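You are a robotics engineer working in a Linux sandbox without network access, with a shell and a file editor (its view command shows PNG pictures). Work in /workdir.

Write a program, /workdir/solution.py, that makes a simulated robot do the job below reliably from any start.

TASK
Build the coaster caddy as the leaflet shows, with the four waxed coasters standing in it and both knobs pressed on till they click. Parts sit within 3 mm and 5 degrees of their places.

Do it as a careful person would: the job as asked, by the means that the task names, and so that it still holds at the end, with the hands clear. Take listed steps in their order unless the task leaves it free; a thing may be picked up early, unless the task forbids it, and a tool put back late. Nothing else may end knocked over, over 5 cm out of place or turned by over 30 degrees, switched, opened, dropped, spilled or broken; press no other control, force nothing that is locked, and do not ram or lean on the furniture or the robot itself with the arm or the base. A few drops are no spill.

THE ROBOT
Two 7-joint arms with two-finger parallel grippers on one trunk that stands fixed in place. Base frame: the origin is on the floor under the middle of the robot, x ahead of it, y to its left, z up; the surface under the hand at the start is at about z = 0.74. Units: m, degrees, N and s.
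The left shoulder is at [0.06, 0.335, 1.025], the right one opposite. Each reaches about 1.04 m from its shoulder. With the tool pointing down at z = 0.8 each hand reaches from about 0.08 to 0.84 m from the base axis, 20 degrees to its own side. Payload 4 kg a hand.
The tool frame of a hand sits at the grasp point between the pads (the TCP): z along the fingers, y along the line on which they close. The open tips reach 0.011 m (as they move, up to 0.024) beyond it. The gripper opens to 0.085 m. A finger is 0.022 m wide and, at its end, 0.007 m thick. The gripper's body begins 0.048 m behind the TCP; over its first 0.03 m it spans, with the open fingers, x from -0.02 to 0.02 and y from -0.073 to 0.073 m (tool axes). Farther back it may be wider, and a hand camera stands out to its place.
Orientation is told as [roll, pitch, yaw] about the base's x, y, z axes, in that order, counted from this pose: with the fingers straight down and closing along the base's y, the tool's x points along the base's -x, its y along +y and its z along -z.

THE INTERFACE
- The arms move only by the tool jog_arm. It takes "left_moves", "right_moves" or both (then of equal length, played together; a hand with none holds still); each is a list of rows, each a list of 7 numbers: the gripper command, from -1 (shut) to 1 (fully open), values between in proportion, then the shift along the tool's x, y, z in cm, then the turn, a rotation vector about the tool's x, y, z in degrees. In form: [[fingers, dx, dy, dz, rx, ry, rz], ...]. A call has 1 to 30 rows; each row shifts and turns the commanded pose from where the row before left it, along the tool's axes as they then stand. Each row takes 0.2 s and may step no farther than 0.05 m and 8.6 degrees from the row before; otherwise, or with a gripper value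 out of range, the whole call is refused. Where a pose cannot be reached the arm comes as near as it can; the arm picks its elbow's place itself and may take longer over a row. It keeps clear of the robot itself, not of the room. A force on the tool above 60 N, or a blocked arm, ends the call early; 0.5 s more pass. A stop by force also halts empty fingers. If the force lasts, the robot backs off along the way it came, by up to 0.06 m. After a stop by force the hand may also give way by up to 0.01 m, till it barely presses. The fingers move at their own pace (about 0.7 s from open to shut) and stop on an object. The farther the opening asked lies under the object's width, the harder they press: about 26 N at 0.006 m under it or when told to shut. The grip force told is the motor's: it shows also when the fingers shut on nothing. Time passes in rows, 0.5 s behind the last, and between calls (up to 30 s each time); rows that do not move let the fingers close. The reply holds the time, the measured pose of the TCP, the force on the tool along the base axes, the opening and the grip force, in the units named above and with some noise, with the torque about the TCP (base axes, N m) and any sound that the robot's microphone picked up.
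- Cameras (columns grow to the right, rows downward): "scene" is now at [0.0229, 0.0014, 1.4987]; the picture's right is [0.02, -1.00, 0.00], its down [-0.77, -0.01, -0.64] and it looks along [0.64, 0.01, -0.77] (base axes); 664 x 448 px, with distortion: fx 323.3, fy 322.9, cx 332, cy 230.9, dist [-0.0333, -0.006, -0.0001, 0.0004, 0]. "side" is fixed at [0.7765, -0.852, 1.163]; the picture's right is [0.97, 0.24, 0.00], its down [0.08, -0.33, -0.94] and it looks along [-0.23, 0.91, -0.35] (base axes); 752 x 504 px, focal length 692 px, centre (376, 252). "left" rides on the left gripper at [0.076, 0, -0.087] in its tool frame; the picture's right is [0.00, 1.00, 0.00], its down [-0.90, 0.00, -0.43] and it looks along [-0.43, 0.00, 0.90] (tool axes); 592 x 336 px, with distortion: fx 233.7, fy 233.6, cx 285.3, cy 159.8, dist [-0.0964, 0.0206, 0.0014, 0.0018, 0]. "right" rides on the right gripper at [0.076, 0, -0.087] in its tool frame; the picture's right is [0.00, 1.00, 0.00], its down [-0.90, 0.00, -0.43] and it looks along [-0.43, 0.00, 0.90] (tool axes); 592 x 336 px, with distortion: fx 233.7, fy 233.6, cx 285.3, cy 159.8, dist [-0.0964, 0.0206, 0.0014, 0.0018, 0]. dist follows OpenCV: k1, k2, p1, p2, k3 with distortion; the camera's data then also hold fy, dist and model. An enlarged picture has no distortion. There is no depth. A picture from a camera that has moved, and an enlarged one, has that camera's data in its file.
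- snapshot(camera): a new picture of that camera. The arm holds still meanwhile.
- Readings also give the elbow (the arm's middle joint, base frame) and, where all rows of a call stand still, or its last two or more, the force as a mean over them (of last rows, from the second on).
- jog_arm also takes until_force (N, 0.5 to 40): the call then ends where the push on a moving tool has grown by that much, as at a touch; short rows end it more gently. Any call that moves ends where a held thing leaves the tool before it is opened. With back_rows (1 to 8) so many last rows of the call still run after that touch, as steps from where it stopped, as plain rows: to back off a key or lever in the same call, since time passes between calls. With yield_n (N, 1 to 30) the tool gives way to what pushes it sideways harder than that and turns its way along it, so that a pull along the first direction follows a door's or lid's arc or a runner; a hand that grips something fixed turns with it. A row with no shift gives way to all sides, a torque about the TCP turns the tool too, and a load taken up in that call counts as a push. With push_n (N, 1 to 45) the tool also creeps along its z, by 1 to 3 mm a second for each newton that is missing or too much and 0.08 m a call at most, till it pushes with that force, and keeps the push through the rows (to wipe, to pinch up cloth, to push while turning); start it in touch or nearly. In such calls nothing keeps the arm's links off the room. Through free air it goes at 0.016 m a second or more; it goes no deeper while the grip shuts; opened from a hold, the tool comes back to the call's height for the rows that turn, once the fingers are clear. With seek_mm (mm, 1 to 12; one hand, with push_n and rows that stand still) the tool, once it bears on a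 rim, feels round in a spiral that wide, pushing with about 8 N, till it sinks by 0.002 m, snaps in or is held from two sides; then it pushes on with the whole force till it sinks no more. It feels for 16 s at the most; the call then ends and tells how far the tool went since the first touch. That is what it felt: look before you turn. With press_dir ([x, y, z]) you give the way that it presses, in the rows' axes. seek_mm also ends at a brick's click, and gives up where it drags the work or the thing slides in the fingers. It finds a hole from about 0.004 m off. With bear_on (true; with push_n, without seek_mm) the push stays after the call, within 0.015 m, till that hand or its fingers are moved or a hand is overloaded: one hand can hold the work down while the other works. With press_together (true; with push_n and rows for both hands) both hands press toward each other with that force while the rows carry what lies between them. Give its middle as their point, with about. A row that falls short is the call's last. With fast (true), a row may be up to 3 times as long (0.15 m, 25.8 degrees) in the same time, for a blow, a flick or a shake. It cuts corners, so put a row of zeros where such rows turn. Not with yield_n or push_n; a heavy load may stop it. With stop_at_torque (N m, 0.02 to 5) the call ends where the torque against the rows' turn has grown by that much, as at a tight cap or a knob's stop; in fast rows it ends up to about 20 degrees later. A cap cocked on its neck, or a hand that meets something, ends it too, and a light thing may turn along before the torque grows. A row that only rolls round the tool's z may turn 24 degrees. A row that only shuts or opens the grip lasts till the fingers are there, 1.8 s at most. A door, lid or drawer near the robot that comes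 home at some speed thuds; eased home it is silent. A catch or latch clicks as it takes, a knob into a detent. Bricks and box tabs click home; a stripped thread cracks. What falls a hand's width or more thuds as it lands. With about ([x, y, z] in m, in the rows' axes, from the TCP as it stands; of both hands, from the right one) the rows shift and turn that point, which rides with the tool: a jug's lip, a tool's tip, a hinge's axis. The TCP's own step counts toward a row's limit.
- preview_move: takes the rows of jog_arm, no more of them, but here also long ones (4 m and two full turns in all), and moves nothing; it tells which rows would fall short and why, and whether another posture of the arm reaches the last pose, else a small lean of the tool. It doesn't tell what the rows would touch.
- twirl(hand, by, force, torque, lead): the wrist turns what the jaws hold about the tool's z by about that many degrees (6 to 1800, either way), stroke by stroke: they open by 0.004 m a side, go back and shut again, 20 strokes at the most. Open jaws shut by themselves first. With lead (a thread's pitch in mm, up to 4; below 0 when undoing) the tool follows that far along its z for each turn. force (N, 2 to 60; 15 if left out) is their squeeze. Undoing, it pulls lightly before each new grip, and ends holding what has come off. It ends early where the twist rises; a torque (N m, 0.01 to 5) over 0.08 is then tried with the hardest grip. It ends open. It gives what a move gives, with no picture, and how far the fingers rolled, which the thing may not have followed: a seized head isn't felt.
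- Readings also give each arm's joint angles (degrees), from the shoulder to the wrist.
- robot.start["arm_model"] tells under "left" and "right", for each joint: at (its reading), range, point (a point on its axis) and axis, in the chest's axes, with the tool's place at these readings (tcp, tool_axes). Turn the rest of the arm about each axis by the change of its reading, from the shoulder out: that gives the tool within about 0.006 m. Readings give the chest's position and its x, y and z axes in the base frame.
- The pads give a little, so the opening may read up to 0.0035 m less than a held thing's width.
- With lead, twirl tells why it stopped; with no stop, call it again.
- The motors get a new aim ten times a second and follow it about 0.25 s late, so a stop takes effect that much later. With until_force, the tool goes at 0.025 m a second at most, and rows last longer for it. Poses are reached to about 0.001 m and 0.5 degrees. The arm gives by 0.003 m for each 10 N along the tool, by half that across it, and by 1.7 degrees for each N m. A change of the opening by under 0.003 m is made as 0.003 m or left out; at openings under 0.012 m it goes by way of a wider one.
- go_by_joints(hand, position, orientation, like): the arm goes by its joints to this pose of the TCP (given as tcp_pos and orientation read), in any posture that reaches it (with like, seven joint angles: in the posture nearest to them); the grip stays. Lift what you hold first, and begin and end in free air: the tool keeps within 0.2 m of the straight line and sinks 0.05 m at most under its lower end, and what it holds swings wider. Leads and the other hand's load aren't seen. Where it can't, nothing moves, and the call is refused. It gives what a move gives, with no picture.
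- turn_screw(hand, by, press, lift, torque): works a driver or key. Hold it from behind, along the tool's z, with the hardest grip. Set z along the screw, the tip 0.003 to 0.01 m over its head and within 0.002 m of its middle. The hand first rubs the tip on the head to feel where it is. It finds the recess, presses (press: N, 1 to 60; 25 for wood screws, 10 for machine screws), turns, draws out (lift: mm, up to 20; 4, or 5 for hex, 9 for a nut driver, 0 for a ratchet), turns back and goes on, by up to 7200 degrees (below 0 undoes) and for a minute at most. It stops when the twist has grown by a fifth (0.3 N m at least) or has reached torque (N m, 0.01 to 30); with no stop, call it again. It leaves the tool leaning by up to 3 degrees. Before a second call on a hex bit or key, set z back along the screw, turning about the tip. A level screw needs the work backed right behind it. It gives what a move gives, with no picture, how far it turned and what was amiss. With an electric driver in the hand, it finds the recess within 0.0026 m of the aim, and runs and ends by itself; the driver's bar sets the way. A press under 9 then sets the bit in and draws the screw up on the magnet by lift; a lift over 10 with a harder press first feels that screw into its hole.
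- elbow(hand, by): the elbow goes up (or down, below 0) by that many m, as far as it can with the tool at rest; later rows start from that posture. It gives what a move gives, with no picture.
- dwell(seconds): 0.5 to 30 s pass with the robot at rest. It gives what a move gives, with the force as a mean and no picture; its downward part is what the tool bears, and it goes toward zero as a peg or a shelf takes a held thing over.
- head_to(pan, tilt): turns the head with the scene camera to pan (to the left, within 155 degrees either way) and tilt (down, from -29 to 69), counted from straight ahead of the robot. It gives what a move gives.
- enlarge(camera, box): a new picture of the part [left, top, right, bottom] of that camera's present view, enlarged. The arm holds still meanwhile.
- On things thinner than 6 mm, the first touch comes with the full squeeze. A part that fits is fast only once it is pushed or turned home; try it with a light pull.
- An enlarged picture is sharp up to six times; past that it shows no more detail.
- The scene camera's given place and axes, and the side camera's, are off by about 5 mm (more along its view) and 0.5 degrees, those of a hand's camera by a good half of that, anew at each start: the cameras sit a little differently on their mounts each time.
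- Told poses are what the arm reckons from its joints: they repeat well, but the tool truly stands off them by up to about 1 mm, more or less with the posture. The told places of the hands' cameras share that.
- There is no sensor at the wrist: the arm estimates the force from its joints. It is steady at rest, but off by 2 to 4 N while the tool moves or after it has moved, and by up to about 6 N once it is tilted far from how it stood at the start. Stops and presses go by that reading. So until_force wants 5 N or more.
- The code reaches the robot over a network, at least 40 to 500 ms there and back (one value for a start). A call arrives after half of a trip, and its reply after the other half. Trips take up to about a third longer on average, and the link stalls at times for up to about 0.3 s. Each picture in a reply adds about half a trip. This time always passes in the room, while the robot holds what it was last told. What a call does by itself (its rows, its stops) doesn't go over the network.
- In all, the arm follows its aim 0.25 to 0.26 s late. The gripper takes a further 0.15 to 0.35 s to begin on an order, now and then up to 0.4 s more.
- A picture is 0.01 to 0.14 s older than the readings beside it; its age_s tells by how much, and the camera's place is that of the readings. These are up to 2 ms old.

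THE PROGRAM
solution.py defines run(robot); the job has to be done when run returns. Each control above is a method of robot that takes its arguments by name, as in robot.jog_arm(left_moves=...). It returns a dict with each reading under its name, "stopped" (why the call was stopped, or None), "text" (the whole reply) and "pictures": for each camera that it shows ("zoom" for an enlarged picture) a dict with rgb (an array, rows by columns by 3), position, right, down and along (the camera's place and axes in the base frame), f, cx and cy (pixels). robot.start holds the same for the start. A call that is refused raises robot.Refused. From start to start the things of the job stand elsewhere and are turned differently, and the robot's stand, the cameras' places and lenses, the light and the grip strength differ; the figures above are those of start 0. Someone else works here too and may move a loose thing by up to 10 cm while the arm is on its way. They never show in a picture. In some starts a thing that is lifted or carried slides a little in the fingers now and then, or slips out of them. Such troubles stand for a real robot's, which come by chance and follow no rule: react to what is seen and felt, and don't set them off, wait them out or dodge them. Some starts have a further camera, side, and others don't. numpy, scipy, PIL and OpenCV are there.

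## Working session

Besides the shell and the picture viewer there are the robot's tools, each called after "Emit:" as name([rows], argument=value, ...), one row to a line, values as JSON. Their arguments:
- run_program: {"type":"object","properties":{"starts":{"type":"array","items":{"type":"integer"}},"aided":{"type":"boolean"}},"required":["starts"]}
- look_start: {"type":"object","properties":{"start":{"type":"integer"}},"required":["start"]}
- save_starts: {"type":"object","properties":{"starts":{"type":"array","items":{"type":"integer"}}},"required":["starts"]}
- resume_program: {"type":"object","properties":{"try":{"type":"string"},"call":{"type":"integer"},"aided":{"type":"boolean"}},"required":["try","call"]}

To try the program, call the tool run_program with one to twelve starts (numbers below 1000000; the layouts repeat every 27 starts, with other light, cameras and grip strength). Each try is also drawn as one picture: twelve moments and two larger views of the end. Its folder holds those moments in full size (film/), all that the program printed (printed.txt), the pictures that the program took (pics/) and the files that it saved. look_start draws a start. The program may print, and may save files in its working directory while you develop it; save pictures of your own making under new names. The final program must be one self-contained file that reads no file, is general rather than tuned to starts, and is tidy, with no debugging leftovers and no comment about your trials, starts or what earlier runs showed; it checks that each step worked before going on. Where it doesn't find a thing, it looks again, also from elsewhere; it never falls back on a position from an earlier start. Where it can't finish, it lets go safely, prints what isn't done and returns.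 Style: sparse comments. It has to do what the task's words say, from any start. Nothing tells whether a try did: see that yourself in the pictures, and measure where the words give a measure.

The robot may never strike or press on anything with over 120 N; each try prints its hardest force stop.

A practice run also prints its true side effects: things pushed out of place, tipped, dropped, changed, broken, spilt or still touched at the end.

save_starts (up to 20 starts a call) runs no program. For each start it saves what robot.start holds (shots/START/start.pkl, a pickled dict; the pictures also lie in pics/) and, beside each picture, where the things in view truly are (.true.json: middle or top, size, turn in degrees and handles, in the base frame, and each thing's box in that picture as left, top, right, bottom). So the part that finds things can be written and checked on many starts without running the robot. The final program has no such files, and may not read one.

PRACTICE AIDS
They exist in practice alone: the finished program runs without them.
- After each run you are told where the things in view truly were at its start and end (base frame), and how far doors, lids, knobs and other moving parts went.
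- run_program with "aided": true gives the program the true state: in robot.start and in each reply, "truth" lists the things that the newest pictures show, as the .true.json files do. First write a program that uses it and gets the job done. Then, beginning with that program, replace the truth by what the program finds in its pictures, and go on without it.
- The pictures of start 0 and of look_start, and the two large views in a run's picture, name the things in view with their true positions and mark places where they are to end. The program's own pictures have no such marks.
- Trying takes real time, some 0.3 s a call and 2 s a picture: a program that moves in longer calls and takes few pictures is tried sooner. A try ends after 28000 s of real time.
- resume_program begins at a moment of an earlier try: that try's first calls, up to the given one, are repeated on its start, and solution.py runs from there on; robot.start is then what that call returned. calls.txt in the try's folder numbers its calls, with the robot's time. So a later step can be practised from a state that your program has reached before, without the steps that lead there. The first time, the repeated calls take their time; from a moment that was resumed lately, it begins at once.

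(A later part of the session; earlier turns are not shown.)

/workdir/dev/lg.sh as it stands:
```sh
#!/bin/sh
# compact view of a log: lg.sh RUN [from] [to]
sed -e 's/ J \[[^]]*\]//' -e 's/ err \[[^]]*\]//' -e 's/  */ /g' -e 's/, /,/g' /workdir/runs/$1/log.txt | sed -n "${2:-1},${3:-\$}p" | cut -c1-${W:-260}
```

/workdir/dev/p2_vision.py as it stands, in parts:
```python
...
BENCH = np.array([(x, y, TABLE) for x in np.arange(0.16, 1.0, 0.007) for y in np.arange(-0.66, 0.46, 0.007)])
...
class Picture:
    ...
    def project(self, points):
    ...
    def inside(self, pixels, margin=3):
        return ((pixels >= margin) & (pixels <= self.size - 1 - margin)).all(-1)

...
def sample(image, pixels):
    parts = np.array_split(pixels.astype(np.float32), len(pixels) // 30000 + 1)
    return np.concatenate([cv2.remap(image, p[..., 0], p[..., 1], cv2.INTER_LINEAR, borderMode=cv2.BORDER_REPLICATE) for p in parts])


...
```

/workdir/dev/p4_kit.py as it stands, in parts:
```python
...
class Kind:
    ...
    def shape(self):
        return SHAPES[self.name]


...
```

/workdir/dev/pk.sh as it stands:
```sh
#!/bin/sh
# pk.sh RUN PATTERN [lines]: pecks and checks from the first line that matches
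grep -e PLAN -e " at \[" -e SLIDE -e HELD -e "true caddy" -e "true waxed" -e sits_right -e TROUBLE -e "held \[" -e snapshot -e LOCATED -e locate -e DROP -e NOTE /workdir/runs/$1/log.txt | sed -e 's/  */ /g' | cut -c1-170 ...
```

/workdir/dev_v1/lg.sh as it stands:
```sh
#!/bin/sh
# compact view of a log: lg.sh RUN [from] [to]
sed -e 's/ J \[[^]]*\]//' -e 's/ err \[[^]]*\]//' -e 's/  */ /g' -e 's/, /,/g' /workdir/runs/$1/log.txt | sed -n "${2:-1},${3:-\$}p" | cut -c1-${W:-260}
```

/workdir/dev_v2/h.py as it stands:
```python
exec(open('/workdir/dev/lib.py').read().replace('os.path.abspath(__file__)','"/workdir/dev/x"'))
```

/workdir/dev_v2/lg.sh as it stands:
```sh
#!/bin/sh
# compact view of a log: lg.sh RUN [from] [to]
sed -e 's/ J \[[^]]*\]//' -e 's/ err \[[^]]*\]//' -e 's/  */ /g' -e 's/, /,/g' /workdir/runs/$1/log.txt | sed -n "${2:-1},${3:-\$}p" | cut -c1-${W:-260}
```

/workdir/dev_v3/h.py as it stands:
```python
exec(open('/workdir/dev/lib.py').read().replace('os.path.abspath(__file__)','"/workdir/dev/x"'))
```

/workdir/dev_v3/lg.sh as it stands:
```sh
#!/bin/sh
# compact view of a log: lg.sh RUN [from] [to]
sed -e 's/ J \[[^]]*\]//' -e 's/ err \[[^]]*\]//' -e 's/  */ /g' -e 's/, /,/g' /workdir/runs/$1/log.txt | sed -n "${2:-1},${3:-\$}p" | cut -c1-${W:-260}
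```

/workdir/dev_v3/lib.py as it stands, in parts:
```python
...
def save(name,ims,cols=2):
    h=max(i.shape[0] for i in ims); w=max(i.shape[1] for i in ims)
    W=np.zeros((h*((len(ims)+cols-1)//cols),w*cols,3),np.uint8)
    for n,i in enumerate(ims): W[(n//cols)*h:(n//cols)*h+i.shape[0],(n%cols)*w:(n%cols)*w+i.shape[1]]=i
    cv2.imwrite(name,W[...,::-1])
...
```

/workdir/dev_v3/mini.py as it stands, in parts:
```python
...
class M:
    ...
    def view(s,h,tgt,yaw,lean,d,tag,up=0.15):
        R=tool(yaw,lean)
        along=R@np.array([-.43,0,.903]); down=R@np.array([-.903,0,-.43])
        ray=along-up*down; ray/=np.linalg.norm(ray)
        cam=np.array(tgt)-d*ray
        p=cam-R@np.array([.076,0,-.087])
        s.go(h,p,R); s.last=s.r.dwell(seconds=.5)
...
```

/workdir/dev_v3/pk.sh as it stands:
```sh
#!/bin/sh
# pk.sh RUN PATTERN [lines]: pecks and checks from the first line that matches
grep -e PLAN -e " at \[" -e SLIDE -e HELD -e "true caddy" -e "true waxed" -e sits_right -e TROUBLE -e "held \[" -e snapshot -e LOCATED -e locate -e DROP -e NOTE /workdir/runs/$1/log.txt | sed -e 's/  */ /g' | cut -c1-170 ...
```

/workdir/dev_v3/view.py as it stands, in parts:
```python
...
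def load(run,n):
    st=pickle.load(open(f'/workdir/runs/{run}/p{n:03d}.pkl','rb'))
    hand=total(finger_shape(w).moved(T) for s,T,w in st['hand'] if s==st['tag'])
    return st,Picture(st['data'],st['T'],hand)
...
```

```bash
cd /workdir && grep -n "PLAN coaster" runs/026_start17/log.txt | head -3; n=$(grep -n "PLAN coaster" runs/026_start17/log.txt | head -1 | cut -d: -f1); W=230 dev/lg.sh 026_start17 $((n-3)) $((n+50)); cat dev/view.py
```

```text
190: 208 PLAN coaster left cost 2.13 part (478.0 208.3 745.0 | [ 0.   0.  44.8]) grip (43.2 -0.0 102.6 | [  0. -20. 180.]) rock 0 seat (39.0 0.0 -14.0 | [  0.   0. -90.]) 2
 204 true caddy rail [-0.1 53.8 27. ] yaw 179.4 tilt 0
 204 STATE at call 118
 208 #119 preview every row is in reach
 208 PLAN coaster left cost 2.13 part (478.0 208.3 745.0 | [ 0. 0. 44.8]) grip (43.2 -0.0 102.6 | [ 0. -20. 180.]) rock 0 seat (39.0 0.0 -14.0 | [ 0. 0. -90.]) 2
 209 #120 t277 l 5 [0.6348,0.1382,0.9716] [-0.2,-0.2,132.7] F [1.1,2.3,-0.2] w 0.0 
 212 #121 t281 l 14 [0.5091,0.2382,0.9725] [0.5,-20.0,-135.1] F [0.0,0.6,0.9] w 0.0852 
 215 #123 snapshot left
 215 fit check_base sup 0.84 m 0.61 n 838 chg [ 0.64 -0.44 0.13 0.08 0.05 -0.22] (595.2 100.1 760.1 | [ 0.1 0. -0.2])
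 215 fit check_part sup 0.96 m 0.82 n 93 chg [-1.35 -0.22 -0.03 -0.03 -0.03 0.59] (476.7 208.1 745.0 | [-0. -0. 0.6])
 215 fit check_part sup 0.96 m 0.82 n 93 chg [ 0.65 -0.24 -0.04 -0.03 -0.03 0.6 ] (476.7 208.1 745.0 | [-0. -0. 0.6])
 216 #124 preview every row is in reach
 217 #125 t284 l 1 [0.5092,0.238,0.9723] [0.5,-20.0,-135.3] F [0.3,0.9,0.9] w 0.0852 
 221 #126 t290 l 27 [0.4236,0.1779,0.9154] [-6.8,-26.0,44.6] F [-1.6,0.5,-2.2] w 0.0852 
 222 #127 t292 l 2 [0.4171,0.1734,0.911] [0.2,-30.2,29.8] F [-0.6,1.0,-1.0] w 0.0852 
 224 #129 snapshot left
 224 #130 preview every row is in reach
 225 #131 t295 l 2 [0.4168,0.1733,0.9358] [0.1,-30.1,30.0] F [-1.3,0.9,-3.2] w 0.0852 
 228 #132 t302 l 27 [0.4865,0.2305,0.9358] [6.2,-8.2,-147.4] F [0.5,1.0,-0.4] w 0.0852 
 230 #133 t303 l 4 [0.4963,0.2399,0.9361] [0.2,-15.2,-120.2] F [0.2,1.0,0.9] w 0.0852 
 232 #135 snapshot left
 232 #136 preview every row is in reach
 233 #137 t306 l 1 [0.4969,0.2401,0.9501] [0.3,-15.1,-120.3] F [2.2,1.0,0.5] w 0.0852 
 236 #138 t311 l 18 [0.4965,0.1758,0.9502] [0.1,-15.1,119.9] F [-1.2,0.8,0.2] w 0.0852 
 238 #140 snapshot left
 238 #141 preview every row is in reach
 239 #142 t314 l 2 [0.4955,0.1761,0.98] [0.0,-15.0,120.0] F [-0.5,1.5,-1.6] w 0.0852 
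 242 #143 t319 l 18 [0.4787,0.2091,0.9799] [0.1,0.1,-0.1] F [-0.7,0.6,-0.5] w 0.0852 
 244 #145 snapshot left
 244 fit check_base sup 0.85 m 0.62 n 722 chg [-0.1 1.23 -1.37 0.09 0.21 0.12] (595.1 101.3 758.6 | [0.1 0.2 0.1])
 244 fit check_base sup 0.75 m 0.59 n 742 chg [-0.13 -1.59 0.1 -0.08 0.02 -0.12] (594.9 99.7 760.1 | [-0.1 0. -0.1])
 244 fit check_base sup 0.87 m 0.65 n 211 chg [-0.57 0.14 0.01 -0.28 0.13 0.07] (594.4 99.8 760.0 | [-0.3 0.1 0.1])
 245 fit check_base sup 0.85 m 0.63 n 699 chg [ 0.18 1.03 -0.58 0.19 0.18 -0.03] (594.5 100.9 759.4 | [ 0.2 0.2 -0. ])
 252 locate score 0.19 match 0.28 n 435 (480.1 191.9 771.5 | [-12.8 4.4 42.5])
 252 LOCATED coaster False loose [] fitted 4
 252 truth [([0.379,0.307,0.792],45.0,90),([0.412,0.274,0.792],45.0,90),([0.444,0.242,0.792],45.0,90),([0.477,0.209,0.792],45.0,90),([0.74,0.24,0.873],-46.0,0)]
 256 #146 t328 l 1 [0.4786,0.2086,0.9798] [0.1,0.1,0.1] F [0.0,0.6,0.1] w 0.0852 
 259 #147 t333 l 20 [0.1296,0.7506,1.0809] [0.1,0.0,129.9] F [-0.7,1.1,-0.1] w 0.0852 
 261 #149 snapshot scene
 262 #150 enlarge scene
 263 #151 t337 l 1 [0.1253,0.7207,1.1072] [0.1,-0.3,129.9] F [-0.4,1.3,-0.9] w 0.0852 
 264 #152 t338 l 1 [0.1255,0.721,1.1068] [0.2,-0.1,129.9] F [0.1,-0.1,-0.6] w 0.0852 
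 266 #153 t342 l 17 [0.3503,0.2493,1.1507] [-0.3,-0.2,150.2] F [-0.5,1.5,0.0] w 0.0852 
 268 NOTE home left [-87.2,1.2,-101.4,87.6,1.2,92.7,15.9] None (350.0 250.2 1150.7 | [180. 0. -30.])
 268 #155 preview every row is in reach
 268 #156 t349 l 1 [0.35,0.2502,1.1507] [0.0,-0.1,150.0] F [-0.3,1.5,-0.2] w 0.0852 
 270 #157 t354 l 18 [0.4782,0.2143,0.9067] [0.3,-29.9,29.8] F [-2.4,0.3,-1.9] w 0.0852 
 272 #159 snapshot left
 272 #160 t356 l 1 [0.4553,0.2205,0.9393] [-0.1,-29.8,30.0] F [-1.2,0.5,-2.8] w 0.0852 
 273 #161 t358 l 1 [0.4556,0.2205,0.9389] [0.1,-29.9,30.0] F [-1.4,0.6,-2.1] w 0.0852 
 274 #162 t362 l 18 [0.3491,0.2503,1.1495] [0.0,0.3,150.0] F [0.2,1.1,0.2] w 0.0852 
 276 NOTE home left [-82.9,1.8,-98.2,87.8,1.9,92.5,14.9] None (350.1 250.3 1149.8 | [-179.8 0. -30.1])
 277 #164 preview every row is in reach
 277 #165 t369 l 1 [0.3502,0.2503,1.1498] [-0.2,0.0,149.9] F [-2.2,1.6,-0.5] w 0.0852 
 278 #166 t372 l 10 [0.5518,0.256,0.9002] [0.2,-0.2,-149.9] F [0.0,0.3,-0.6] w 0.0852 
# view.py RUN N [N...]: pictures with the believed world drawn in
exec(open('/workdir/dev/h.py').read())
def load(run,n):
    st=pickle.load(open(f'/workdir/runs/{run}/p{n:03d}.pkl','rb'))
    hand=total(finger_shape(w).moved(T) for s,T,w in st['hand'] if s==st['tag'])
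    return st,Picture(st['data'],st['T'],hand)
def shapes_of(st):
    sh=[]
    if st['base'] is not None: sh.append((SHAPES['base']+total(SHAPES[n].moved(T) for n,T in st['fitted'])).moved(st['base']))
    sh.append(total(SHAPES[n].moved(T) for n,T,_ in st['loose'])+total(SHAPES[n].moved(T) for n,T in st['fixed'].items()))
    if st['held']:
        T=[T for s,T,w in st['hand'] if s==st['held'][0]][0]; sh.append(SHAPES[st['held'][1]].moved(T@st['held'][2]))
    return sh
if __name__=='__main__':
    ims=[]; k=float(os.environ.get('K',2))
    for n in sys.argv[2:]:
        st,p=load(sys.argv[1],int(n)); ims.append(draw(p,[] if os.environ.get('RAW') else shapes_of(st),k=k))
    save('/workdir/tmp/o.png',ims,int(os.environ.get('C',1)))
```

```bash
cd /workdir && n=$(grep -n "PLAN knob" runs/026_start2/log.txt | sed -n 2p | cut -d: -f1); sed -n "$((n-3)),$((n+32))p" runs/026_start2/log.txt | sed -e 's/  */ /g' | cut -c1-420
```

```text
 514 #311 preview right hand would fall short: row 7, 8 (row 7: joint 4 at its end (1 is at the shoulder); short by 0.008 m and 7.0 degrees; another posture of the arm reaches th
 520 #312 preview right hand would fall short: row 7, 8 (row 7: joint 4 at its end (1 is at the shoulder); short by 0.008 m and 7.0 degrees; another posture of the arm reaches th
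 529 #313 preview every row is in reach
 529 PLAN knob right cost 1.79 part (737.2 -93.2 740.0 | [0. 0. 0.]) grip (-3.8 3.2 31.0 | [ 0. 0. 140.]) rock 0 seat False 0.0
 530 #314 t679 r 1 [0.6765, -0.0272, 0.9873] [-0.3, 35.1, -139.4] F [0.0, 0.6, -1.7] w 0.0 J [ 27 34 10 82 -31 35 41] 
 531 #315 t683 r 13 [0.7273, -0.0855, 0.9575] [-3.2, 0.8, 146.2] F [1.4, -0.6, 0.5] w 0.0848 J [ 20 69 43 2 -44 106 -53] right hand out of reach, approached as far as the arm can: row 13 (row 13: joint 4 at its end (1 is at the shoulder); short by 0.008 m and 7.0 degrees)
 531 TROUBLE the right hand was stopped: the pose is out of reach
 531 STATE at call 315
 543 #316 t689 r 1 [0.7013, -0.0949, 0.988] [-3.3, 0.8, 146.2] F [0.7, 1.9, -1.3] w 0.0848 J [ 28 59 45 25 -40 99 -44] 
 543 #317 t690 r 1 [0.7015, -0.095, 0.9872] [-3.2, 0.7, 146.2] F [0.6, 1.7, -1.5] w 0.0848 J [ 28 59 45 25 -40 99 -44] 
 545 #318 t694 r 12 [0.3493, -0.2483, 1.15] [0.1, 0.1, -150.1] F [-0.1, 0.3, -1.0] w 0.0848 J [56 -4 38 90 2 92 12] 
 546 NOTE home right [22.5, -2.0, 7.0, 89.4, 0.3, 92.5, 14.3] None (350.4 -249.9 1150.0 | [180. 0. 29.8])
 547 #320 preview right hand would fall short: row 8 (row 8: joint 4 at its end (1 is at the shoulder); short by 0.012 m and 2.0 degrees; another posture of the arm reaches the l
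 552 #321 preview right hand would fall short: row 8 (row 8: joint 4 at its end (1 is at the shoulder); short by 0.012 m and 2.0 degrees; another posture of the arm reaches the l
 557 #322 preview every row is in reach
 557 PLAN knob right cost 1.67 part (737.2 -93.2 740.0 | [0. 0. 0.]) grip (-3.8 3.2 31.0 | [ 0. 0. 140.]) rock 0 seat False 0.0
 557 #323 t705 r 1 [0.3503, -0.2499, 1.1501] [0.0, 0.1, -150.2] F [0.7, 0.9, -0.5] w 0.0848 J [22 -2 7 89 0 92 14] 
 562 #324 t709 r 14 [0.7218, -0.0938, 0.9358] [-0.3, 0.2, 141.9] F [-0.1, -1.4, 0.0] w 0.0848 J [ 20 71 18 3 -17 106 -57] right hand out of reach, approached as far as the arm can: row 14 (row 14: joint 4 at its end (1 is at the shoulder); short by 0.012 m and 2.0 degrees)
 562 TROUBLE the right hand was stopped: the pose is out of reach
 562 STATE at call 324
 570 #325 t716 r 1 [0.6963, -0.1022, 0.9657] [-0.4, 0.3, 141.9] F [1.2, 0.2, -2.5] w 0.0848 J [ 23 59 18 25 -16 96 -54] 
 570 #326 t717 r 1 [0.6965, -0.1023, 0.9654] [-0.3, 0.2, 141.9] F [1.2, -0.1, -2.2] w 0.0848 J [ 23 59 18 25 -16 96 -54] 
 572 #327 t721 r 12 [0.3511, -0.2486, 1.1517] [-0.3, 0.0, -150.0] F [1.1, 1.2, 0.3] w 0.0848 J [23 -2 8 89 0 93 14] 
 572 NOTE home right [22.9, -1.9, 7.6, 89.2, 0.0, 92.7, 14.7] None (350.5 -249.6 1150.3 | [-179.7 0. 29.9])
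 573 #329 preview right hand would fall short: row 8 (row 8: joint 4 at its end (1 is at the shoulder); short by 0.013 m and 2.0 degrees; another posture of the arm reaches the l
 580 #330 preview right hand would fall short: row 8 (row 8: joint 4 at its end (1 is at the shoulder); short by 0.013 m and 2.0 degrees; another posture of the arm reaches the l
 586 #331 preview every row is in reach
 586 PLAN knob right cost 1.65 part (737.2 -93.2 740.0 | [0. 0. 0.]) grip (-3.8 3.2 31.0 | [ 0. 0. 140.]) rock 0 seat False 0.0
 587 #332 t731 r 1 [0.3506, -0.2495, 1.1503] [-0.3, 0.0, -150.0] F [1.0, 0.9, -0.4] w 0.0848 J [23 -2 8 89 0 93 15] 
 589 #333 t735 r 14 [0.7232, -0.0944, 0.9351] [-0.3, 0.4, 141.9] F [1.4, 0.4, -0.6] w 0.0848 J [ 20 71 26 2 -26 106 -57] right hand out of reach, approached as far as the arm can: row 14 (row 14: joint 4 at its end (1 is at the shoulder); short by 0.013 m and 2.0 degrees)
 589 TROUBLE the right hand was stopped: the pose is out of reach
 589 STATE at call 333
 596 #334 t742 r 1 [0.6982, -0.1033, 0.9653] [-0.3, 0.2, 142.0] F [1.1, 1.7, -1.0] w 0.0848 J [ 25 60 27 24 -24 98 -52] 
 597 #335 t743 r 1 [0.6984, -0.1034, 0.9652] [-0.2, 0.3, 141.9] F [1.2, 1.6, -0.9] w 0.0848 J [ 25 60 27 24 -24 98 -52] 
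 598 #336 t746 r 13 [0.3493, -0.249, 1.151] [0.3, -0.1, -149.9] F [1.2, 0.3, -0.1] w 0.0848 J [33 -2 17 90 1 93 14] 
 599 NOTE home right [16.8, -1.8, 1.7, 89.2, -0.1, 92.7, 14.8] None (350.1 -249.9 1150.5 | [-179.9 0. 29.9])
```

```bash
cd /workdir && sed -n '/#145 snap/,/#157 /p' runs/026_start17/log.txt | grep -o "#1[0-9]* t[0-9]* . [0-9]* \|J \[[^]]*\].*" | paste - - | cut -c1-200; cat > tmp/a1.py <<'E'
exec(open('/workdir/dev/view.py').read().split("if __name__")[0])
st,p=load('026_start17',123)
w=p.woods
import cv2
im=np.vstack([np.asarray(p.data['rgb']),np.dstack([w['pale']*255,w['walnut']*255,0*w['pale']]).astype(np.uint8)])
from PIL import Image
Image.fromarray(im).resize((im.shape[1]*2,im.shape[0]*2)).save('/workdir/tmp/o.png')
pixels = p.project(BENCH)
tones = sample(p.tones, pixels[None, p.inside(pixels)])[0]
print(len(tones))
tones = tones[tones[:, 0] > np.percentile(tones[:, 0], 30)]
bench = np.median(tones[tones[:, 1] <= np.percentile(tones[:, 1], 15)], 0)
print(bench)
for y,x in [(120,285),(150,285),(180,285),(100,240),(60,100),(250,100)]: print(y,x,p.data['rgb'][y,x],(p.tones[y,x,1]-bench[1])/2,p.tones[y,x,2]-bench[2])
E
python3 tmp/a1.py
```

```text
#146 t328 l 1 	J [-28  50 -87  92  50  87 118]  
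#147 t333 l 20 	J [-125   42  -92   80   43   99   91]  
#151 t337 l 1 	J [-129   40  -96   81   40  101   90]  
#152 t338 l 1 	J [-128   40  -96   81   40  101   90]  
#153 t342 l 17 	J [-85   1 -99  88   1  93  16]  
#156 t349 l 1 	J [ -87    1 -101   88    1   93   16]  
#157 t354 l 18 	J [-112  -28 -129  119    6   24  121]  
12807
[ 5.43 -0.17  0.17]
120 285 [255 230 142] 0.19258676 0.287242
150 285 [255 229 142] 0.18648563 0.28157765
180 285 [214 234 197] -0.003370896 -0.0033058524
100 240 [129  88  44] 0.43605983 0.43555838
60 100 [141 127 108] 0.18587814 -0.018323839
250 100 [39 14  7] 0.7788452 0.20195323
```

View /workdir/tmp/o.png

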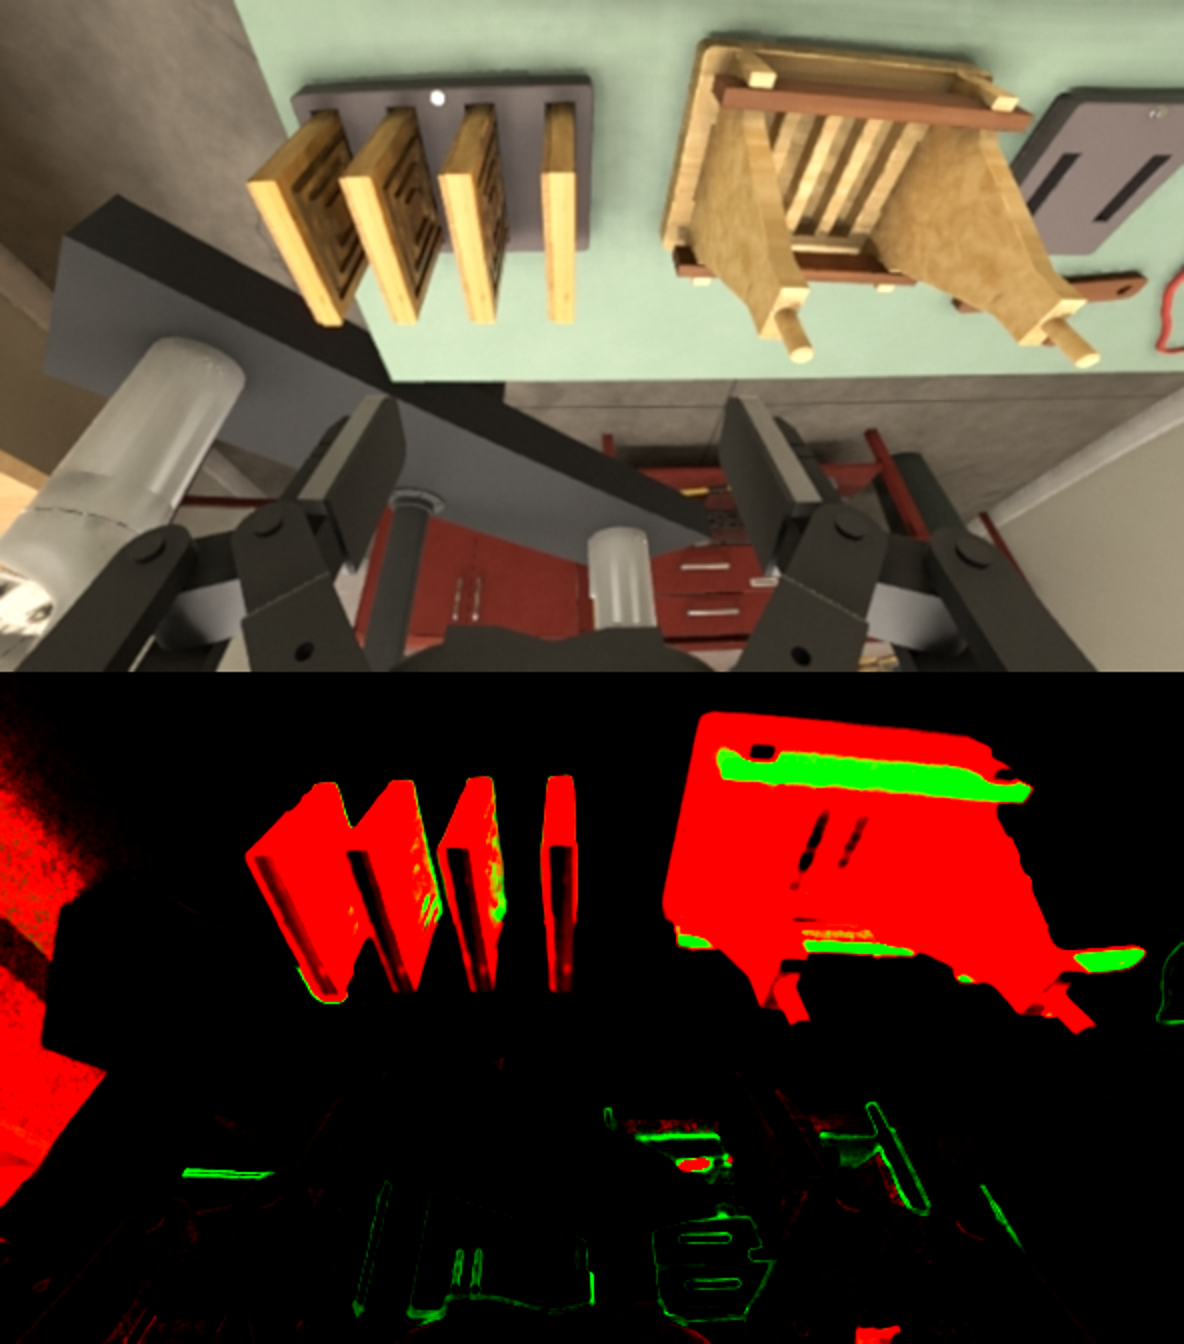

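```bash
cd /workdir && grep -e PLAN -e TROUBLE -e "fit check_base" runs/026_start14/log.txt | sed -e 's/  */ /g' | awk '/PLAN/{print substr($0,1,60);next}/TROUBLE/{print;next}{n=split($0,a,"("); printf "   (%s\n", a[2]}' | uniq | cut -c1-70 | head -70; W=900 dev/pk.sh 026_start14 "PLAN coaster" 40
```

```text
 25 PLAN end piece right cost 0.92 part (633.9 -268.7 760.0 
   (627.2 -101.1 759.4 | [ 0.2 -0.1 0.4])
 46 TROUBLE the end piece slid in the fingers
 70 PLAN end piece right cost 0.55 part (469.2 -268.6 753.5 
   (626.9 -101.4 760.0 | [-0. 0. 1.])
   (645.2 -85.1 759.9 | [-0. 0. 6.4])
 89 PLAN end piece right cost 0.93 part (478.0 -286.5 753.5 
   (649.2 -43.7 759.8 | [0. 0. 0.7])
   (650.8 -43.6 759.3 | [-0.2 -0.2 0.1])
   (651.1 -43.6 759.3 | [-0. -0.2 -0.1])
 123 PLAN end piece right cost 0.49 part (635.5 -336.5 760.0
   (649.9 -43.8 759.3 | [ 0.1 -0.1 -0.2])
   (650.6 -44.1 760.0 | [-0.1 -0. 0.2])
   (650.8 -43.9 760.2 | [-0.1 -0.1 -0.1])
 161 PLAN rail right cost 0.43 part (460.6 128.0 740.0 | [ 0
   (650.9 -43.1 760.0 | [-0.1 -0.1 -0.1])
   (650.6 -43.8 759.8 | [0.1 0.1 0.1])
 216 PLAN rail right cost 4.13 part (535.2 96.7 740.0 | [ 0.
   (650.3 -43.4 759.5 | [-0.1 0.2 0. ])
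 285 PLAN coaster right cost 2.31 part (634.7 61.5 745.0 | [
   (651.0 -43.5 759.8 | [0.1 0.3 0.3])
   (651.0 -43.4 759.7 | [0.1 0.3 0.1])
   (649.1 -44.0 759.4 | [0. 0.1 0.3])
 319 PLAN coaster right cost 3.98 part (634.7 107.5 745.0 | 
   (649.1 -43.8 759.8 | [-0. 0.1 -0.1])
   (648.8 -43.7 759.9 | [0.1 0.2 0.2])
   (647.6 -43.8 759.8 | [ 0.1 0.1 -0.3])
   (644.4 -43.6 759.5 | [ 0.2 0.1 -0.3])
 410 PLAN coaster right cost 4.04 part (634.6 153.5 745.0 | 
   (644.5 -43.3 760.1 | [ 0. 0.1 -0.1])
   (644.5 -43.5 759.4 | [0.1 0.2 0.1])
   (641.1 -43.6 759.7 | [ 0.1 -0. 0.1])
 461 PLAN coaster left cost 4.33 part (634.6 199.5 745.0 | [
   (642.7 -43.3 760.9 | [ 0. -0.1 -0. ])
   (641.6 -43.7 760.2 | [-0. -0. 0.])
   (641.5 -44.0 760.7 | [ 0.1 -0.1 0.1])
   (645.8 -44.6 760.4 | [-0. 0. 0.1])
 513 PLAN handle bar right cost 1.31 part (495.0 -153.8 740.
   (644.4 -43.5 759.8 | [-0.1 -0. -0. ])
 524 TROUBLE the handle bar slipped out
   (644.9 -43.9 759.2 | [0.1 0.2 0.2])
   (644.1 -44.0 760.2 | [-0.1 -0. -0.1])
   (644.5 -43.7 760.1 | [ 0.1 0.1 -0.3])
   (645.0 -43.6 759.4 | [-0.1 0.1 0.3])
 562 PLAN handle bar right cost 0.76 part (497.4 -141.3 740.
   (644.7 -43.6 759.8 | [-0. -0. -0.1])
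   (645.2 -44.1 760.1 | [-0.1 0.4 0.2])
   (645.0 -44.4 760.2 | [-0.2 0. -0. ])
 611 PLAN knob right cost 1.88 part (533.4 -271.9 740.0 | [ 
   (644.1 -44.3 759.8 | [-0.1 -0.1 -0.1])
   (644.8 -44.3 760.0 | [-0.2 0.1 0.1])
 658 PLAN knob right cost 2.78 part (750.7 -362.2 740.0 | [0
   (643.6 -45.4 759.9 | [-0. 0. 0.2])
   (645.1 -44.4 759.7 | [ 0. -0.2 -0.4])
 285 PLAN coaster right cost 2.31 part (634.7 61.5 745.0 | [0. 0. 0.]) grip (-43.2 0.0 102.6 | [ 0. -20. 0.]) rock 0 seat (39.0 0.0 -14.0 | [ 0. 0. -90.]) 2
 291 #154 snapshot right
 298 #159 snapshot right
 305 #164 snapshot right
 305 held [ 1 ] weight 3.27
 305 HELD true-believed [-0. -0.2 0.2] tilt 92
[0.15 0.25] h 58.1 [0.16 0.63] h 20.6 [0.63 0.53] h 14.5 [0.48 1.56] h 0.3 
 318 #173 snapshot right
 318 fit sits_right sup 0.95 m 0.76 n 98 chg [-0.19 0.32 0.36 0.07 0.21 -0.08] (648.3 -4.7 746.4 | [0.1 0.2 0.8])
 318 true caddy base [ -0. 0.1 -10. ] yaw 179.1 tilt 0
 318 true waxed coaster [39. -0.5 33. ] yaw -89.9 tilt 90
 318 true caddy end piece [66. 0. 71.] yaw -179.9 tilt 0
 318 true caddy rail [-0.2 56.1 27. ] yaw -179.9 tilt 0
 318 true caddy end piece [-66. 1.1 71. ] yaw -179.9 tilt 0
 318 true caddy rail [ 0.1 -54. 27. ] yaw 179.1 tilt 0
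 319 PLAN coaster right cost 3.98 part (634.7 107.5 745.0 | [0. 0. 0.]) grip (-43.2 0.0 102.6 | [ 0. -20. 0.]) rock 0 seat (13.0 0.0 -14.0 | [ 0. 0. -90.]) 2
 323 #178 snapshot right
 328 #183 snapshot right
 336 #188 snapshot right
 336 held [ 1 ] weight 3.27
 336 HELD true-believed [-0.1 -0.1 -0.3] tilt 92
[-0.05 1.39] h 58.3 [0.29 2.16] h 19.9 [0.56 2.25] h 16.9 [0.67 0.66] h 14.1 [-1.93 2.58] h 16.3 [-3.58 2.78] h 15.8 [-1.79 2.05] h 15.6 [-1.69 2.15] h 15.7 [-1.42 2.25] h 15.8 [-1.41 2.45] h 15.8 [-1.31 2.55] h 15.8 [-1.21 2.95] h 15.7 [-1.1 3.14] h 15.7 [-1.1 3.24] h 15.7 [-1. 3.34] h 15.7 [-1. 3.44] h 15.7 [-0.9 3.34] h 16.0 [-0.09 2.21] h 16.2 [-0.67 -0.06] h 15.5 [-0.28 0.95] h 16.7 [0.23 1.14] h 16.7 [-0.76 2.15] h 16.5 [-0.76 2.15] h 16.5 
 382 #215 snapshot right
 382 held [ 1 ] weight 3.27
 382 HELD true-believed [-1.1 -0. -0.8] tilt 92
[-0.57 1.59] h 58.0 [-0.17 1.77] h 19.5 [0.14 1.97] h 16.4 [-0. 1.07] h 16.5 [-0.25 3.47] h 16.6 [-0.08 1.06] h 16.4 [0.25 3.17] h 16.6 [0.51 0.37] h 13.4 [-0.43 2.06] h 0.3 
 408 #229 snapshot right
 408 fit sits_right sup 0.98 m 0.82 n 97 chg [-0.19 0.53 0.37 0.26 0.19 0.16] (644.1 -30.1 746.4 | [0.3 0.2 0.5])
 408 true caddy base [ -0.4 0.4 -10. ] yaw 179.6 tilt 0
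 408 true waxed coaster [13.6 -0.7 33. ] yaw -90.4 tilt 90
 408 true waxed coaster [38.6 -0.8 33. ] yaw -90.4 tilt 90
 408 true caddy end piece [65.6 0. 71. ] yaw 179.6 tilt 0
 408 true caddy rail [-0. 55.4 27. ] yaw 179.6 tilt 0
 408 true caddy end piece [-66.4 0.8 71. ] yaw 179.6 tilt 0
 408 true caddy rail [ 0.3 -54.6 27. ] yaw 179.6 tilt 0
 410 PLAN coaster right cost 4.04 part (634.6 153.5 745.0 | [0. 0. 0.]) grip (-43.2 0.0 102.6 | [ 0. -20. 0.]) rock 0 seat (-13.0 0.0 -14.0 | [ 0. 0. -90.]) 2
 413 #234 snapshot right
 420 #239 snapshot right
 429 #244 snapshot right
 429 held [ 1 ] weight 3.28
```

```bash
cd /workdir && n=$(grep -n "PLAN coaster" runs/026_start14/log.txt | tail -1 | cut -d: -f1); W=200 dev/lg.sh 026_start14 $n $((n+62)); W=200 dev/lg.sh 026_start14 28 62
```

```text
 461 PLAN coaster left cost 4.33 part (634.6 199.5 745.0 | [0. 0. 0.]) grip (-43.2 0.0 102.6 | [ 0. -20. 0.]) rock 0 seat (-39.0 0.0 -14.0 | [ 0. 0. -90.]) 2
 462 #264 t604 l 1 [0.1297,0.7495,1.0802] [-0.2,0.0,129.9] F [-0.2,-2.7,1.1] w 0.0853 
 464 #265 t610 l 22 [0.5904,0.1976,0.9075] [0.2,-19.8,-0.2] F [-0.7,-1.9,1.6] w 0.0853 
 465 #267 snapshot left
 466 fit check_base sup 0.89 m 0.73 n 510 chg [ 1.62 0.26 0.93 0.01 -0.14 -0.03] (642.7 -43.3 760.9 | [ 0. -0.1 -0. ])
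 466 fit check_part sup 1.00 m 0.90 n 93 chg [ 2.81 -0.28 0.16 0.03 -0.02 0.21] (637.4 199.2 745.2 | [ 0. -0. 0.2])
 466 fit check_part sup 1.00 m 0.90 n 93 chg [ 0.85 -0.28 0.13 0.03 -0.03 0.2 ] (637.5 199.2 745.1 | [ 0. -0. 0.2])
 467 #268 t613 l 4 [0.5928,0.1989,0.9064] [0.2,-20.1,-0.2] F [0.1,-1.0,0.0] w 0.0313 
 468 #269 t617 l 12 {'until_force': 10} [0.5936,0.2003,0.8475] [0.2,-20.2,0.3] F [1.4,-0.9,2.3] w 0.0313 
 469 #270 t619 l 2 [0.5937,0.2003,0.8476] [0.2,-20.2,0.3] F [1.3,-1.0,2.4] w 0.0151 
 471 #272 snapshot left
 475 #273 t627 l 27 [0.4577,-0.0065,0.8724] [0.2,-20.1,0.3] F [0.3,-1.8,0.0] w 0.0151 
 476 #274 t629 l 6 [0.469,-0.0662,0.8988] [0.1,-20.0,0.2] F [0.9,-0.9,-0.1] w 0.0147 
 478 #276 snapshot left
 478 held [ 1 ] weight 3.12
 478 fit sight sup 0.91 m 0.79 n 85 chg [ 0. -0.03 0. 0.38 0. -0.29] (469.3 -65.9 899.5 | [-179.5 20.1 -179.5])
 478 fit check_base sup 0.82 m 0.68 n 338 chg [-1.14 -0.32 0.16 -0.05 -0.04 0.01] (641.6 -43.7 760.2 | [-0. -0. 0.])
 478 HELD true-believed [-1.9 0.1 -0.3] tilt 89
 480 #277 t633 l 4 [0.4785,-0.0756,0.911] [0.0,-20.0,0.2] F [0.9,-3.1,0.4] w 0.0147 
 483 #278 t638 l 24 {'until_force': 9} [0.5889,-0.0855,0.9151] [2.1,-25.5,-0.5] F [2.0,-1.3,-0.9] w 0.0151 
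 485 #280 snapshot left
 485 held [ 1 ] weight 3.12
 485 fit sight sup 0.97 m 0.79 n 86 chg [ 0. 0.14 0. 0.07 0. -0.02] (588.8 -85.4 915.6 | [178. 25.5 179.5])
 485 fit check_base sup 0.90 m 0.71 n 774 chg [-0.09 -0.35 0.7 0.06 -0.1 0.09] (641.5 -44.0 760.7 | [ 0.1 -0.1 0.1])
 485 HELD true-believed [-2.5 -0.2 -0.6] tilt 91
 487 #281 t642 l 6 {'until_force': 7} [0.5892,-0.0855,0.9039] [2.1,-25.5,-0.5] F [-0.1,-2.0,-0.2] w 0.0151 
 487 at [0.9 0.37] h 59.8
 489 #282 t647 l 18 {'until_force': 7} [0.5906,-0.0854,0.866] [2.1,-25.5,-0.5] F [2.6,-2.2,0.7] w 0.0151 
 489 at [0.6 0.46] h 21.9
 491 #283 t650 l 10 {'until_force': 7} [0.5903,-0.0853,0.8598] [2.1,-25.5,-0.5] F [1.1,-2.4,0.0] w 0.0151 
 491 at [0.3 0.56] h 15.7
 492 #284 t652 l 5 {'until_force': 7} [0.5905,-0.0854,0.8592] [2.1,-25.5,-0.5] F [0.6,-1.3,0.5] w 0.0151 
 492 at [0.5 0.46] h 15.1
 494 #285 t655 l 19 {'until_force': 7} [0.5918,-0.0868,0.86] [2.0,-22.1,-0.3] F [0.3,-0.6,0.6] w 0.0147 STOP stopped in row 12 (left hand): F
 494 at [-2.56 -0.88] h 13.0
 496 #286 t658 l 19 {'until_force': 7} [0.5958,-0.086,0.8614] [2.1,-20.8,-0.1] F [0.4,-2.3,2.9] w 0.0147 STOP stopped in row 10 (left hand): F
 496 at [-1.41 0.27] h 13.3
 498 #287 t660 l 5 {'until_force': 7} [0.5955,-0.0866,0.861] [2.2,-21.0,-0.2] F [-0.2,-1.9,3.8] w 0.0147 
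 498 at [-1. -0.22] h 13.1
 501 #288 t664 l 21 {'until_force': 7} [0.5978,-0.0869,0.849] [1.7,-20.5,0.0] F [1.5,0.3,0.6] w 0.0147 STOP stopped in row 20 (left hand): F
 501 at [ 1.82 -1.34] h 0.7
 502 #289 t666 l 2 [0.5981,-0.086,0.8488] [2.0,-20.3,-0.2] F [0.9,0.4,0.6] w 0.0199 
 504 #290 t669 l 9 [0.5983,-0.0884,0.919] [2.0,-20.3,-0.2] F [2.3,-0.3,0.9] w 0.0199 
 505 #291 t670 l 2 [0.5983,-0.0884,0.9187] [2.0,-20.3,-0.2] F [2.3,-0.3,1.1] w 0.05 
 506 #293 snapshot left
 506 fit check_base sup 0.84 m 0.62 n 825 chg [ 4.3 -0.55 0.5 -0.01 0. 0.09] (645.8 -44.6 760.4 | [-0. 0. 0.1])
 506 fit sits_right sup 0.91 m 0.64 n 76 chg [-0.26 0.55 2.78 -0.21 -1.42 0.05] (646.0 -83.0 748.8 | [-0.2 -1.4 0.6])
 506 true caddy base [ -0.4 0.8 -10. ] yaw 179.4 tilt 0
 506 true waxed coaster [-38.4 3.2 40. ] yaw -90.6 tilt 90
 506 true waxed coaster [-13.4 -0.1 33. ] yaw -90.6 tilt 90
 506 true waxed coaster [12.6 0.7 33. ] yaw -90.6 tilt 90
 506 true waxed coaster [39.6 0.4 33. ] yaw -90.6 tilt 90
 506 true caddy end piece [65.6 1.1 71. ] yaw 179.4 tilt 0
 506 true caddy rail [ 0.2 56.8 27. ] yaw -179.6 tilt 0
 506 true caddy end piece [-66.4 1.5 71. ] yaw 179.4 tilt 0
 506 true caddy rail [ 0. -54.2 27. ] yaw -179.6 tilt 0
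 506 STATE at call 293
 509 #294 t675 l 2 [0.5983,-0.0889,0.9432] [2.0,-20.3,-0.2] F [0.2,-2.6,0.7] w 0.05 
 512 #295 t682 l 27 [0.1647,0.6908,1.0718] [-1.1,0.3,120.6] F [1.3,-3.6,0.6] w 0.0853 
 512 #296 t684 l 2 [0.1296,0.7499,1.0805] [-0.2,0.1,130.2] F [0.7,-2.7,0.9] w 0.0853 
 513 #297 preview every row is in reach
 513 PLAN handle bar right cost 1.31 part (495.0 -153.8 740.0 | [ 0. 0. 99.6]) grip (-4.4 0.0 27.6 | [ 0. -12. 0.]) rock 0 seat (0.0 0.0 132.0 | [0. 0. 0.]) 0
 513 #298 t685 r 1 [0.1306,-0.7489,1.0831] [-0.5,-0.2,-130.1] F [0.9,0.3,-0.2] w 0.0853 
 54 #21 preview every row is in reach
 60 #22 t60 r 27 [0.4738,-0.2424,0.9201] [-0.8,-12.6,-60.8] F [-0.7,0.3,0.2] w 0.012 
 62 #23 t61 r 3 [0.4682,-0.27,0.921] [-0.1,-12.5,-60.9] F [-0.3,1.1,0.3] w 0.012 
 65 #24 t65 r 27 {'until_force': 12} [0.4694,-0.2689,0.8974] [-0.2,-12.6,-60.9] F [0.0,-0.3,2.5] w 0.012 STOP stopped in row 16 (right hand): F
 66 #25 t67 r 2 [0.4692,-0.2701,0.897] [-0.1,-12.5,-60.9] F [0.0,0.2,1.1] w 0.0239 
 68 #26 t69 r 9 [0.4685,-0.2692,0.967] [-0.1,-12.5,-60.9] F [-1.3,-0.4,-0.4] w 0.0239 
 68 STATE at call 26
 70 #27 preview every row is in reach
 70 PLAN end piece right cost 0.55 part (469.2 -268.6 753.5 | [ 0. 0. -60.7]) grip (-0.8 0.0 122.5 | [ 0. -12. 0.]) rock 0 seat (66.0 0.0 0.0 | [ 0. 0. -90.]) 0
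 71 #28 t72 r 1 [0.4686,-0.2689,0.9673] [-0.1,-12.5,-60.9] F [-0.9,-0.3,-0.3] w 0.0239 
 72 #29 t73 r 1 [0.4685,-0.268,0.9358] [-0.2,-12.0,-60.5] F [0.2,0.2,2.1] w 0.0853 
 74 #31 snapshot right
 74 fit check_base sup 0.16 m 0.10 n 320 chg [-0.24 -0.26 0.03 -0. 0.02 0.97] (626.9 -101.4 760.0 | [-0. 0. 1.])
 74 fit check_base sup 0.16 m 0.11 n 294 chg [ 0.07 0.05 -0.11 -0. 0.01 1.63] (645.2 -85.1 759.9 | [-0. 0. 6.4])
 75 fit check_part sup 1.00 m 0.77 n 25 chg [ 0.28 -3.99 -0.58 -0.03 -0.04 0. ] (532.0 -271.7 739.4 | [-0. -0. 0.])
 75 fit check_part sup 1.00 m 0.76 n 25 chg [ 0.3 -0. -0.59 -0.03 -0.04 0. ] (532.1 -271.7 739.4 | [-0. -0. 0.])
 75 fit check_part sup 0.70 m 0.38 n 105 chg [ 0.21 -2.89 -0.19 -0.01 0.05 -0.06] (469.4 -271.5 753.3 | [-0. 0. -0.1])
 75 fit check_part sup 0.96 m 0.83 n 111 chg [ 0.83 0.12 0.66 0.06 -0.04 0.03] (478.0 -286.5 754.2 | [ 0.1 -0. 0. ])
 77 #32 t77 r 2 [0.4687,-0.2678,0.9607] [-0.1,-12.0,-60.5] F [-0.4,0.9,-0.4] w 0.0853 
 80 #33 t82 r 18 [0.1296,-0.7493,1.0817] [0.3,-0.1,-130.0] F [0.8,1.5,0.6] w 0.0853 
 83 #35 snapshot scene
 84 #36 enlarge scene
 85 STATE at call 36
 89 #37 preview every row is in reach
 89 PLAN end piece right cost 0.93 part (478.0 -286.5 753.5 | [ 0. 0. -60.7]) grip (-0.8 0.0 122.5 | [ 0. -12. 0.]) rock 0 seat (66.0 0.0 0.0 | [ 0. 0. -90.]) 0
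 89 #38 t88 r 1 [0.1297,-0.7492,1.0817] [0.3,-0.1,-130.0] F [0.4,1.0,0.1] w 0.0853 
 92 #39 t93 r 18 [0.4786,-0.2853,0.9595] [-0.1,-12.1,-61.0] F [-1.1,-0.2,0.2] w 0.0853 
 94 #41 snapshot right
 94 fit check_base sup 0.98 m 0.78 n 142 chg [ 0.29 0.27 -0.16 0.01 0. -0.92] (649.2 -43.7 759.8 | [0. 0. 0.7])
 94 fit check_part sup 1.00 m 0.80 n 24 chg [-0.32 0.13 -0.52 -0.03 -0.04 -0. ] (531.7 -271.5 739.5 | [-0. -0. 0.])
 94 fit check_part sup 1.00 m 0.80 n 24 chg [-0.32 0.13 -0.52 -0.03 -0.04 -0. ] (531.7 -271.5 739.5 | [-0. -0. 0.])
 94 fit check_part sup 0.94 m 0.80 n 103 chg [-0.16 -0. 0.7 0.07 0.02 -0.02] (477.8 -286.5 754.2 | [ 0.1 0. -0. ])
 94 fit check_part sup 0.94 m 0.80 n 103 chg [-0.16 -0. 0.7 0.07 0.02 -0.02] (477.8 -286.5 754.2 | [ 0.1 0. -0. ])
 96 #42 t97 r 4 [0.4773,-0.2863,0.9596] [-0.1,-12.1,-60.5] F [-0.7,0.0,0.4] w 0.0275 
 97 #43 t101 r 17 {'until_force': 10} [0.4777,-0.2862,0.8759] [-0.1,-12.1,-60.4] F [0.7,0.1,2.2] w 0.0275 
```

```bash
cd /workdir && cat tmp/cases.py dev/drop.py dev/drop_collect.py dev/lib.py dev/h.py dev/ed.py dev/x.sh dev/resume.sh; ls runs/024_start*/case.pkl | wc -l; df -h . | tail -1
```

```text
exec(open('/workdir/dev/view.py').read().split("if __name__")[0])
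ims=[]
for d in sorted(glob.glob('/workdir/runs/%s*/case.pkl'%sys.argv[1]),key=lambda d:int(d.split('start')[1].split('/')[0])):
    run=d.split('/')[-2]; c=pickle.load(open(d,'rb'))
    st,p=load(run,c['views'][0]); im=draw(p,shapes_of(st),k=0.9)
    cv2.putText(im,run+' '+c['kind'],(5,18),0,0.6,(255,255,0),2); ims.append(im)
save('tmp/o.png',ims,3)

# forced drops
import zlib
_rng = np.random.default_rng(int(time.time() * 1000) % 1000003)
_DROPS = dict(order=None, takes=0, at=None, done=0)
_DROP_P = np.array(globals().get("_DROP_P", [1, 1, 1, 1, 1.6, 1.6, 1.6, 1.6, 0.7, 0.5, 0.5]), float)
_DROPS["order"] = set(_rng.choice(11, globals().get("_DROP_N", 1), False, _DROP_P / _DROP_P.sum()).tolist())
_take0 = Job.take
def _take1(self, plan):
    _take0(self, plan)
    n = len(self.bench.fitted)
    if n in _DROPS["order"] and plan.seat is not None:
        _DROPS["order"].discard(n); _DROPS["at"] = int(_rng.integers(7, 26))
Job.take = _take1
_move0 = Job.move
def _move1(self, arm, path, **options):
    if not self.holding or _DROPS["at"] is None or len(path) < 6:
        return _move0(self, arm, path, **options)
    k = min(_DROPS["at"], len(path) - 2, 25); _DROPS["at"] = None
    plan = self.holding
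    rows = rows_along(arm.aim, path[:k + 2], arm.command)
    for r in rows[k - 1:]: r[0] = 2 * (plan.grip.width + 0.004) / OPEN - 1
    arm.note(arm.robot.jog_arm(**{arm.side + "_moves": rows})); arm.aim = arm.T
    LOG("DROP", plan.part.kind.name, "row", k, "of", len(path), "held", _p(plan.held()))
    arm.width = 0.0; _DROPS["done"] += 1
    self.check_hold()
Job.move = _move1

def _fs1(self, pictures, kind, spot):
    job = _JOB[0]
    LOG("COLLECT", kind.name, np.round(spot, 3))
    pickle.dump(dict(kind=kind.name, spot=spot, views=sorted(int(f[1:4]) for f in __import__("os").listdir(".") if f[0] == "p" and f.endswith(".pkl"))[-len(pictures):]), open("case.pkl", "wb"))
    _dump(job)
    raise KeyboardInterrupt
Bench.find_stray = _fs1
_run2 = run
def run(robot):
    try: _run2(robot)
    except KeyboardInterrupt: pass
import os,sys,pickle,json,time,glob
_d=os.path.dirname(os.path.abspath(__file__))
for _f in sorted(glob.glob(_d+'/p[0-9]_*.py')): exec(compile(open(_f).read(),_f,'exec'))
np.set_printoptions(precision=2,suppress=True,linewidth=200)
def draw(pic,shapes,screens=None,k=2,cols=((0,255,255),(255,0,255),(255,255,0))):
    im=cv2.resize(np.ascontiguousarray(pic.data['rgb']),None,fx=k,fy=k,interpolation=cv2.INTER_CUBIC)
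    for i,s in enumerate(shapes):
        m=pic.visible(s,total(shapes[:i]+shapes[i+1:])+(screens or Shape()))
        if len(m):
            for u in pic.project(m['at']): cv2.circle(im,tuple(int(round(v*16)) for v in (u+.5)*k-.5),14,cols[i%len(cols)],-1,cv2.LINE_AA,4)
    return im
def save(name,ims,cols=2):
    h=max(i.shape[0] for i in ims); w=max(i.shape[1] for i in ims)
    W=np.zeros((h*((len(ims)+cols-1)//cols),w*cols,3),np.uint8)
    for n,i in enumerate(ims): W[(n//cols)*h:(n//cols)*h+i.shape[0],(n%cols)*w:(n%cols)*w+i.shape[1]]=i
    cv2.imwrite(name,W[...,::-1])
def tcp(r,h):
    ro,pi,ya=r[h+'_orientation']; return pose(r[h+'_tcp_pos'],ya,pi,ro)@DOWN
def show(v): return np.r_[v[:3]*1000,np.degrees(v[3:])]
def truth_of(s):
    out=[]
    for f in sorted(glob.glob(f'/workdir/shots/{s}/pics/*.true.json')):
        for t in json.load(open(f))['things']:
            if not any(u['name']==t['name'] and u['centre']==t['centre'] for u in out): out.append(t)
    return out
def wire(im,pic,shape,k,col=(255,0,255)):
    for s in shape.solids:
        for u in pic.project(s.wire):
            if abs(u).max()<5000: cv2.circle(im,tuple(int(round(v)) for v in (u+.5)*k-.5),1,col,-1)
    return im
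class _Rb:
    Refused=KeyError
    def preview_move(s,**k): return {'text':''}
def restored(run,n,layout=0):
    r=_Rb(); r.start=pickle.load(open(f'/workdir/shots/{layout}/start.pkl','rb'))
    job=Job(r); b=job.bench; st=pickle.load(open(f'/workdir/runs/{run}/s{n:03d}.pkl','rb')); K={k.name:k for k in STEPS}
    b.base, b.fixed, b.rough, b.keep_off = st["base"], st["fixed"], st["rough"], Shape([Solid(*q) for q in st["keep_off"]])
    b.row = st["row"]
    job.spot=st.get("spot"); b.loose = [Part(K[n], *r) for n, *r in st["loose"]]; b.fitted = [Part(K[n], T) for n, T in st["fitted"]]
    for a, v in zip(job.arms, st["arms"]):
        a.camera, a.aim, a.command = v; a.T=a.aim; a.joints=[0]*6+[180-a.winding(a.T)]
    return job
exec(open('/workdir/dev/lib.py').read().replace('os.path.abspath(__file__)','"/workdir/dev/x"'))
def sub(p,a,b):
    s=open(p).read(); assert s.count(a)>=1,(p,a); open(p,'w').write(s.replace(a,b))
def between(p,a,b,new):
    s=open(p).read(); i=s.index(a); j=s.index(b,i); open(p,'w').write(s[:i]+new+s[j:])
G,V,A,K,J,D=['/workdir/dev/'+n+'.py' for n in ('p1_geom','p2_vision','p3_arm','p4_kit','p5_job','dbg')]
#!/bin/sh
# x.sh FILE: the library plus an experiment
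cd /workdir; cat dev/p[0-9]_*.py dev/dbg.py $1 > solution.py; python3 -m py_compile solution.py
#!/bin/sh
# resume.sh RUN CALL [extra file]: dev build that takes up the state saved at that call
cd /workdir; cat dev/p[0-9]_*.py dev/dbg.py > solution.py
python3 - $1 $2 >> solution.py <<'P'
import sys,base64
d=base64.b64encode(open('/workdir/runs/%s/s%03d.pkl'%(sys.argv[1],int(sys.argv[2])),'rb').read()).decode()
print('import base64\n_ST = pickle.loads(base64.b64decode("%s"))\n_N[0] = %d\nJob.survey = lambda self: _restore(self, _ST)'%(d,int(sys.argv[2])))
P
[ -n "$3" ] && cat $3 >> solution.py
python3 -m py_compile solution.py
12
/dev/vda        252G  4.4G   77G   6% /
```

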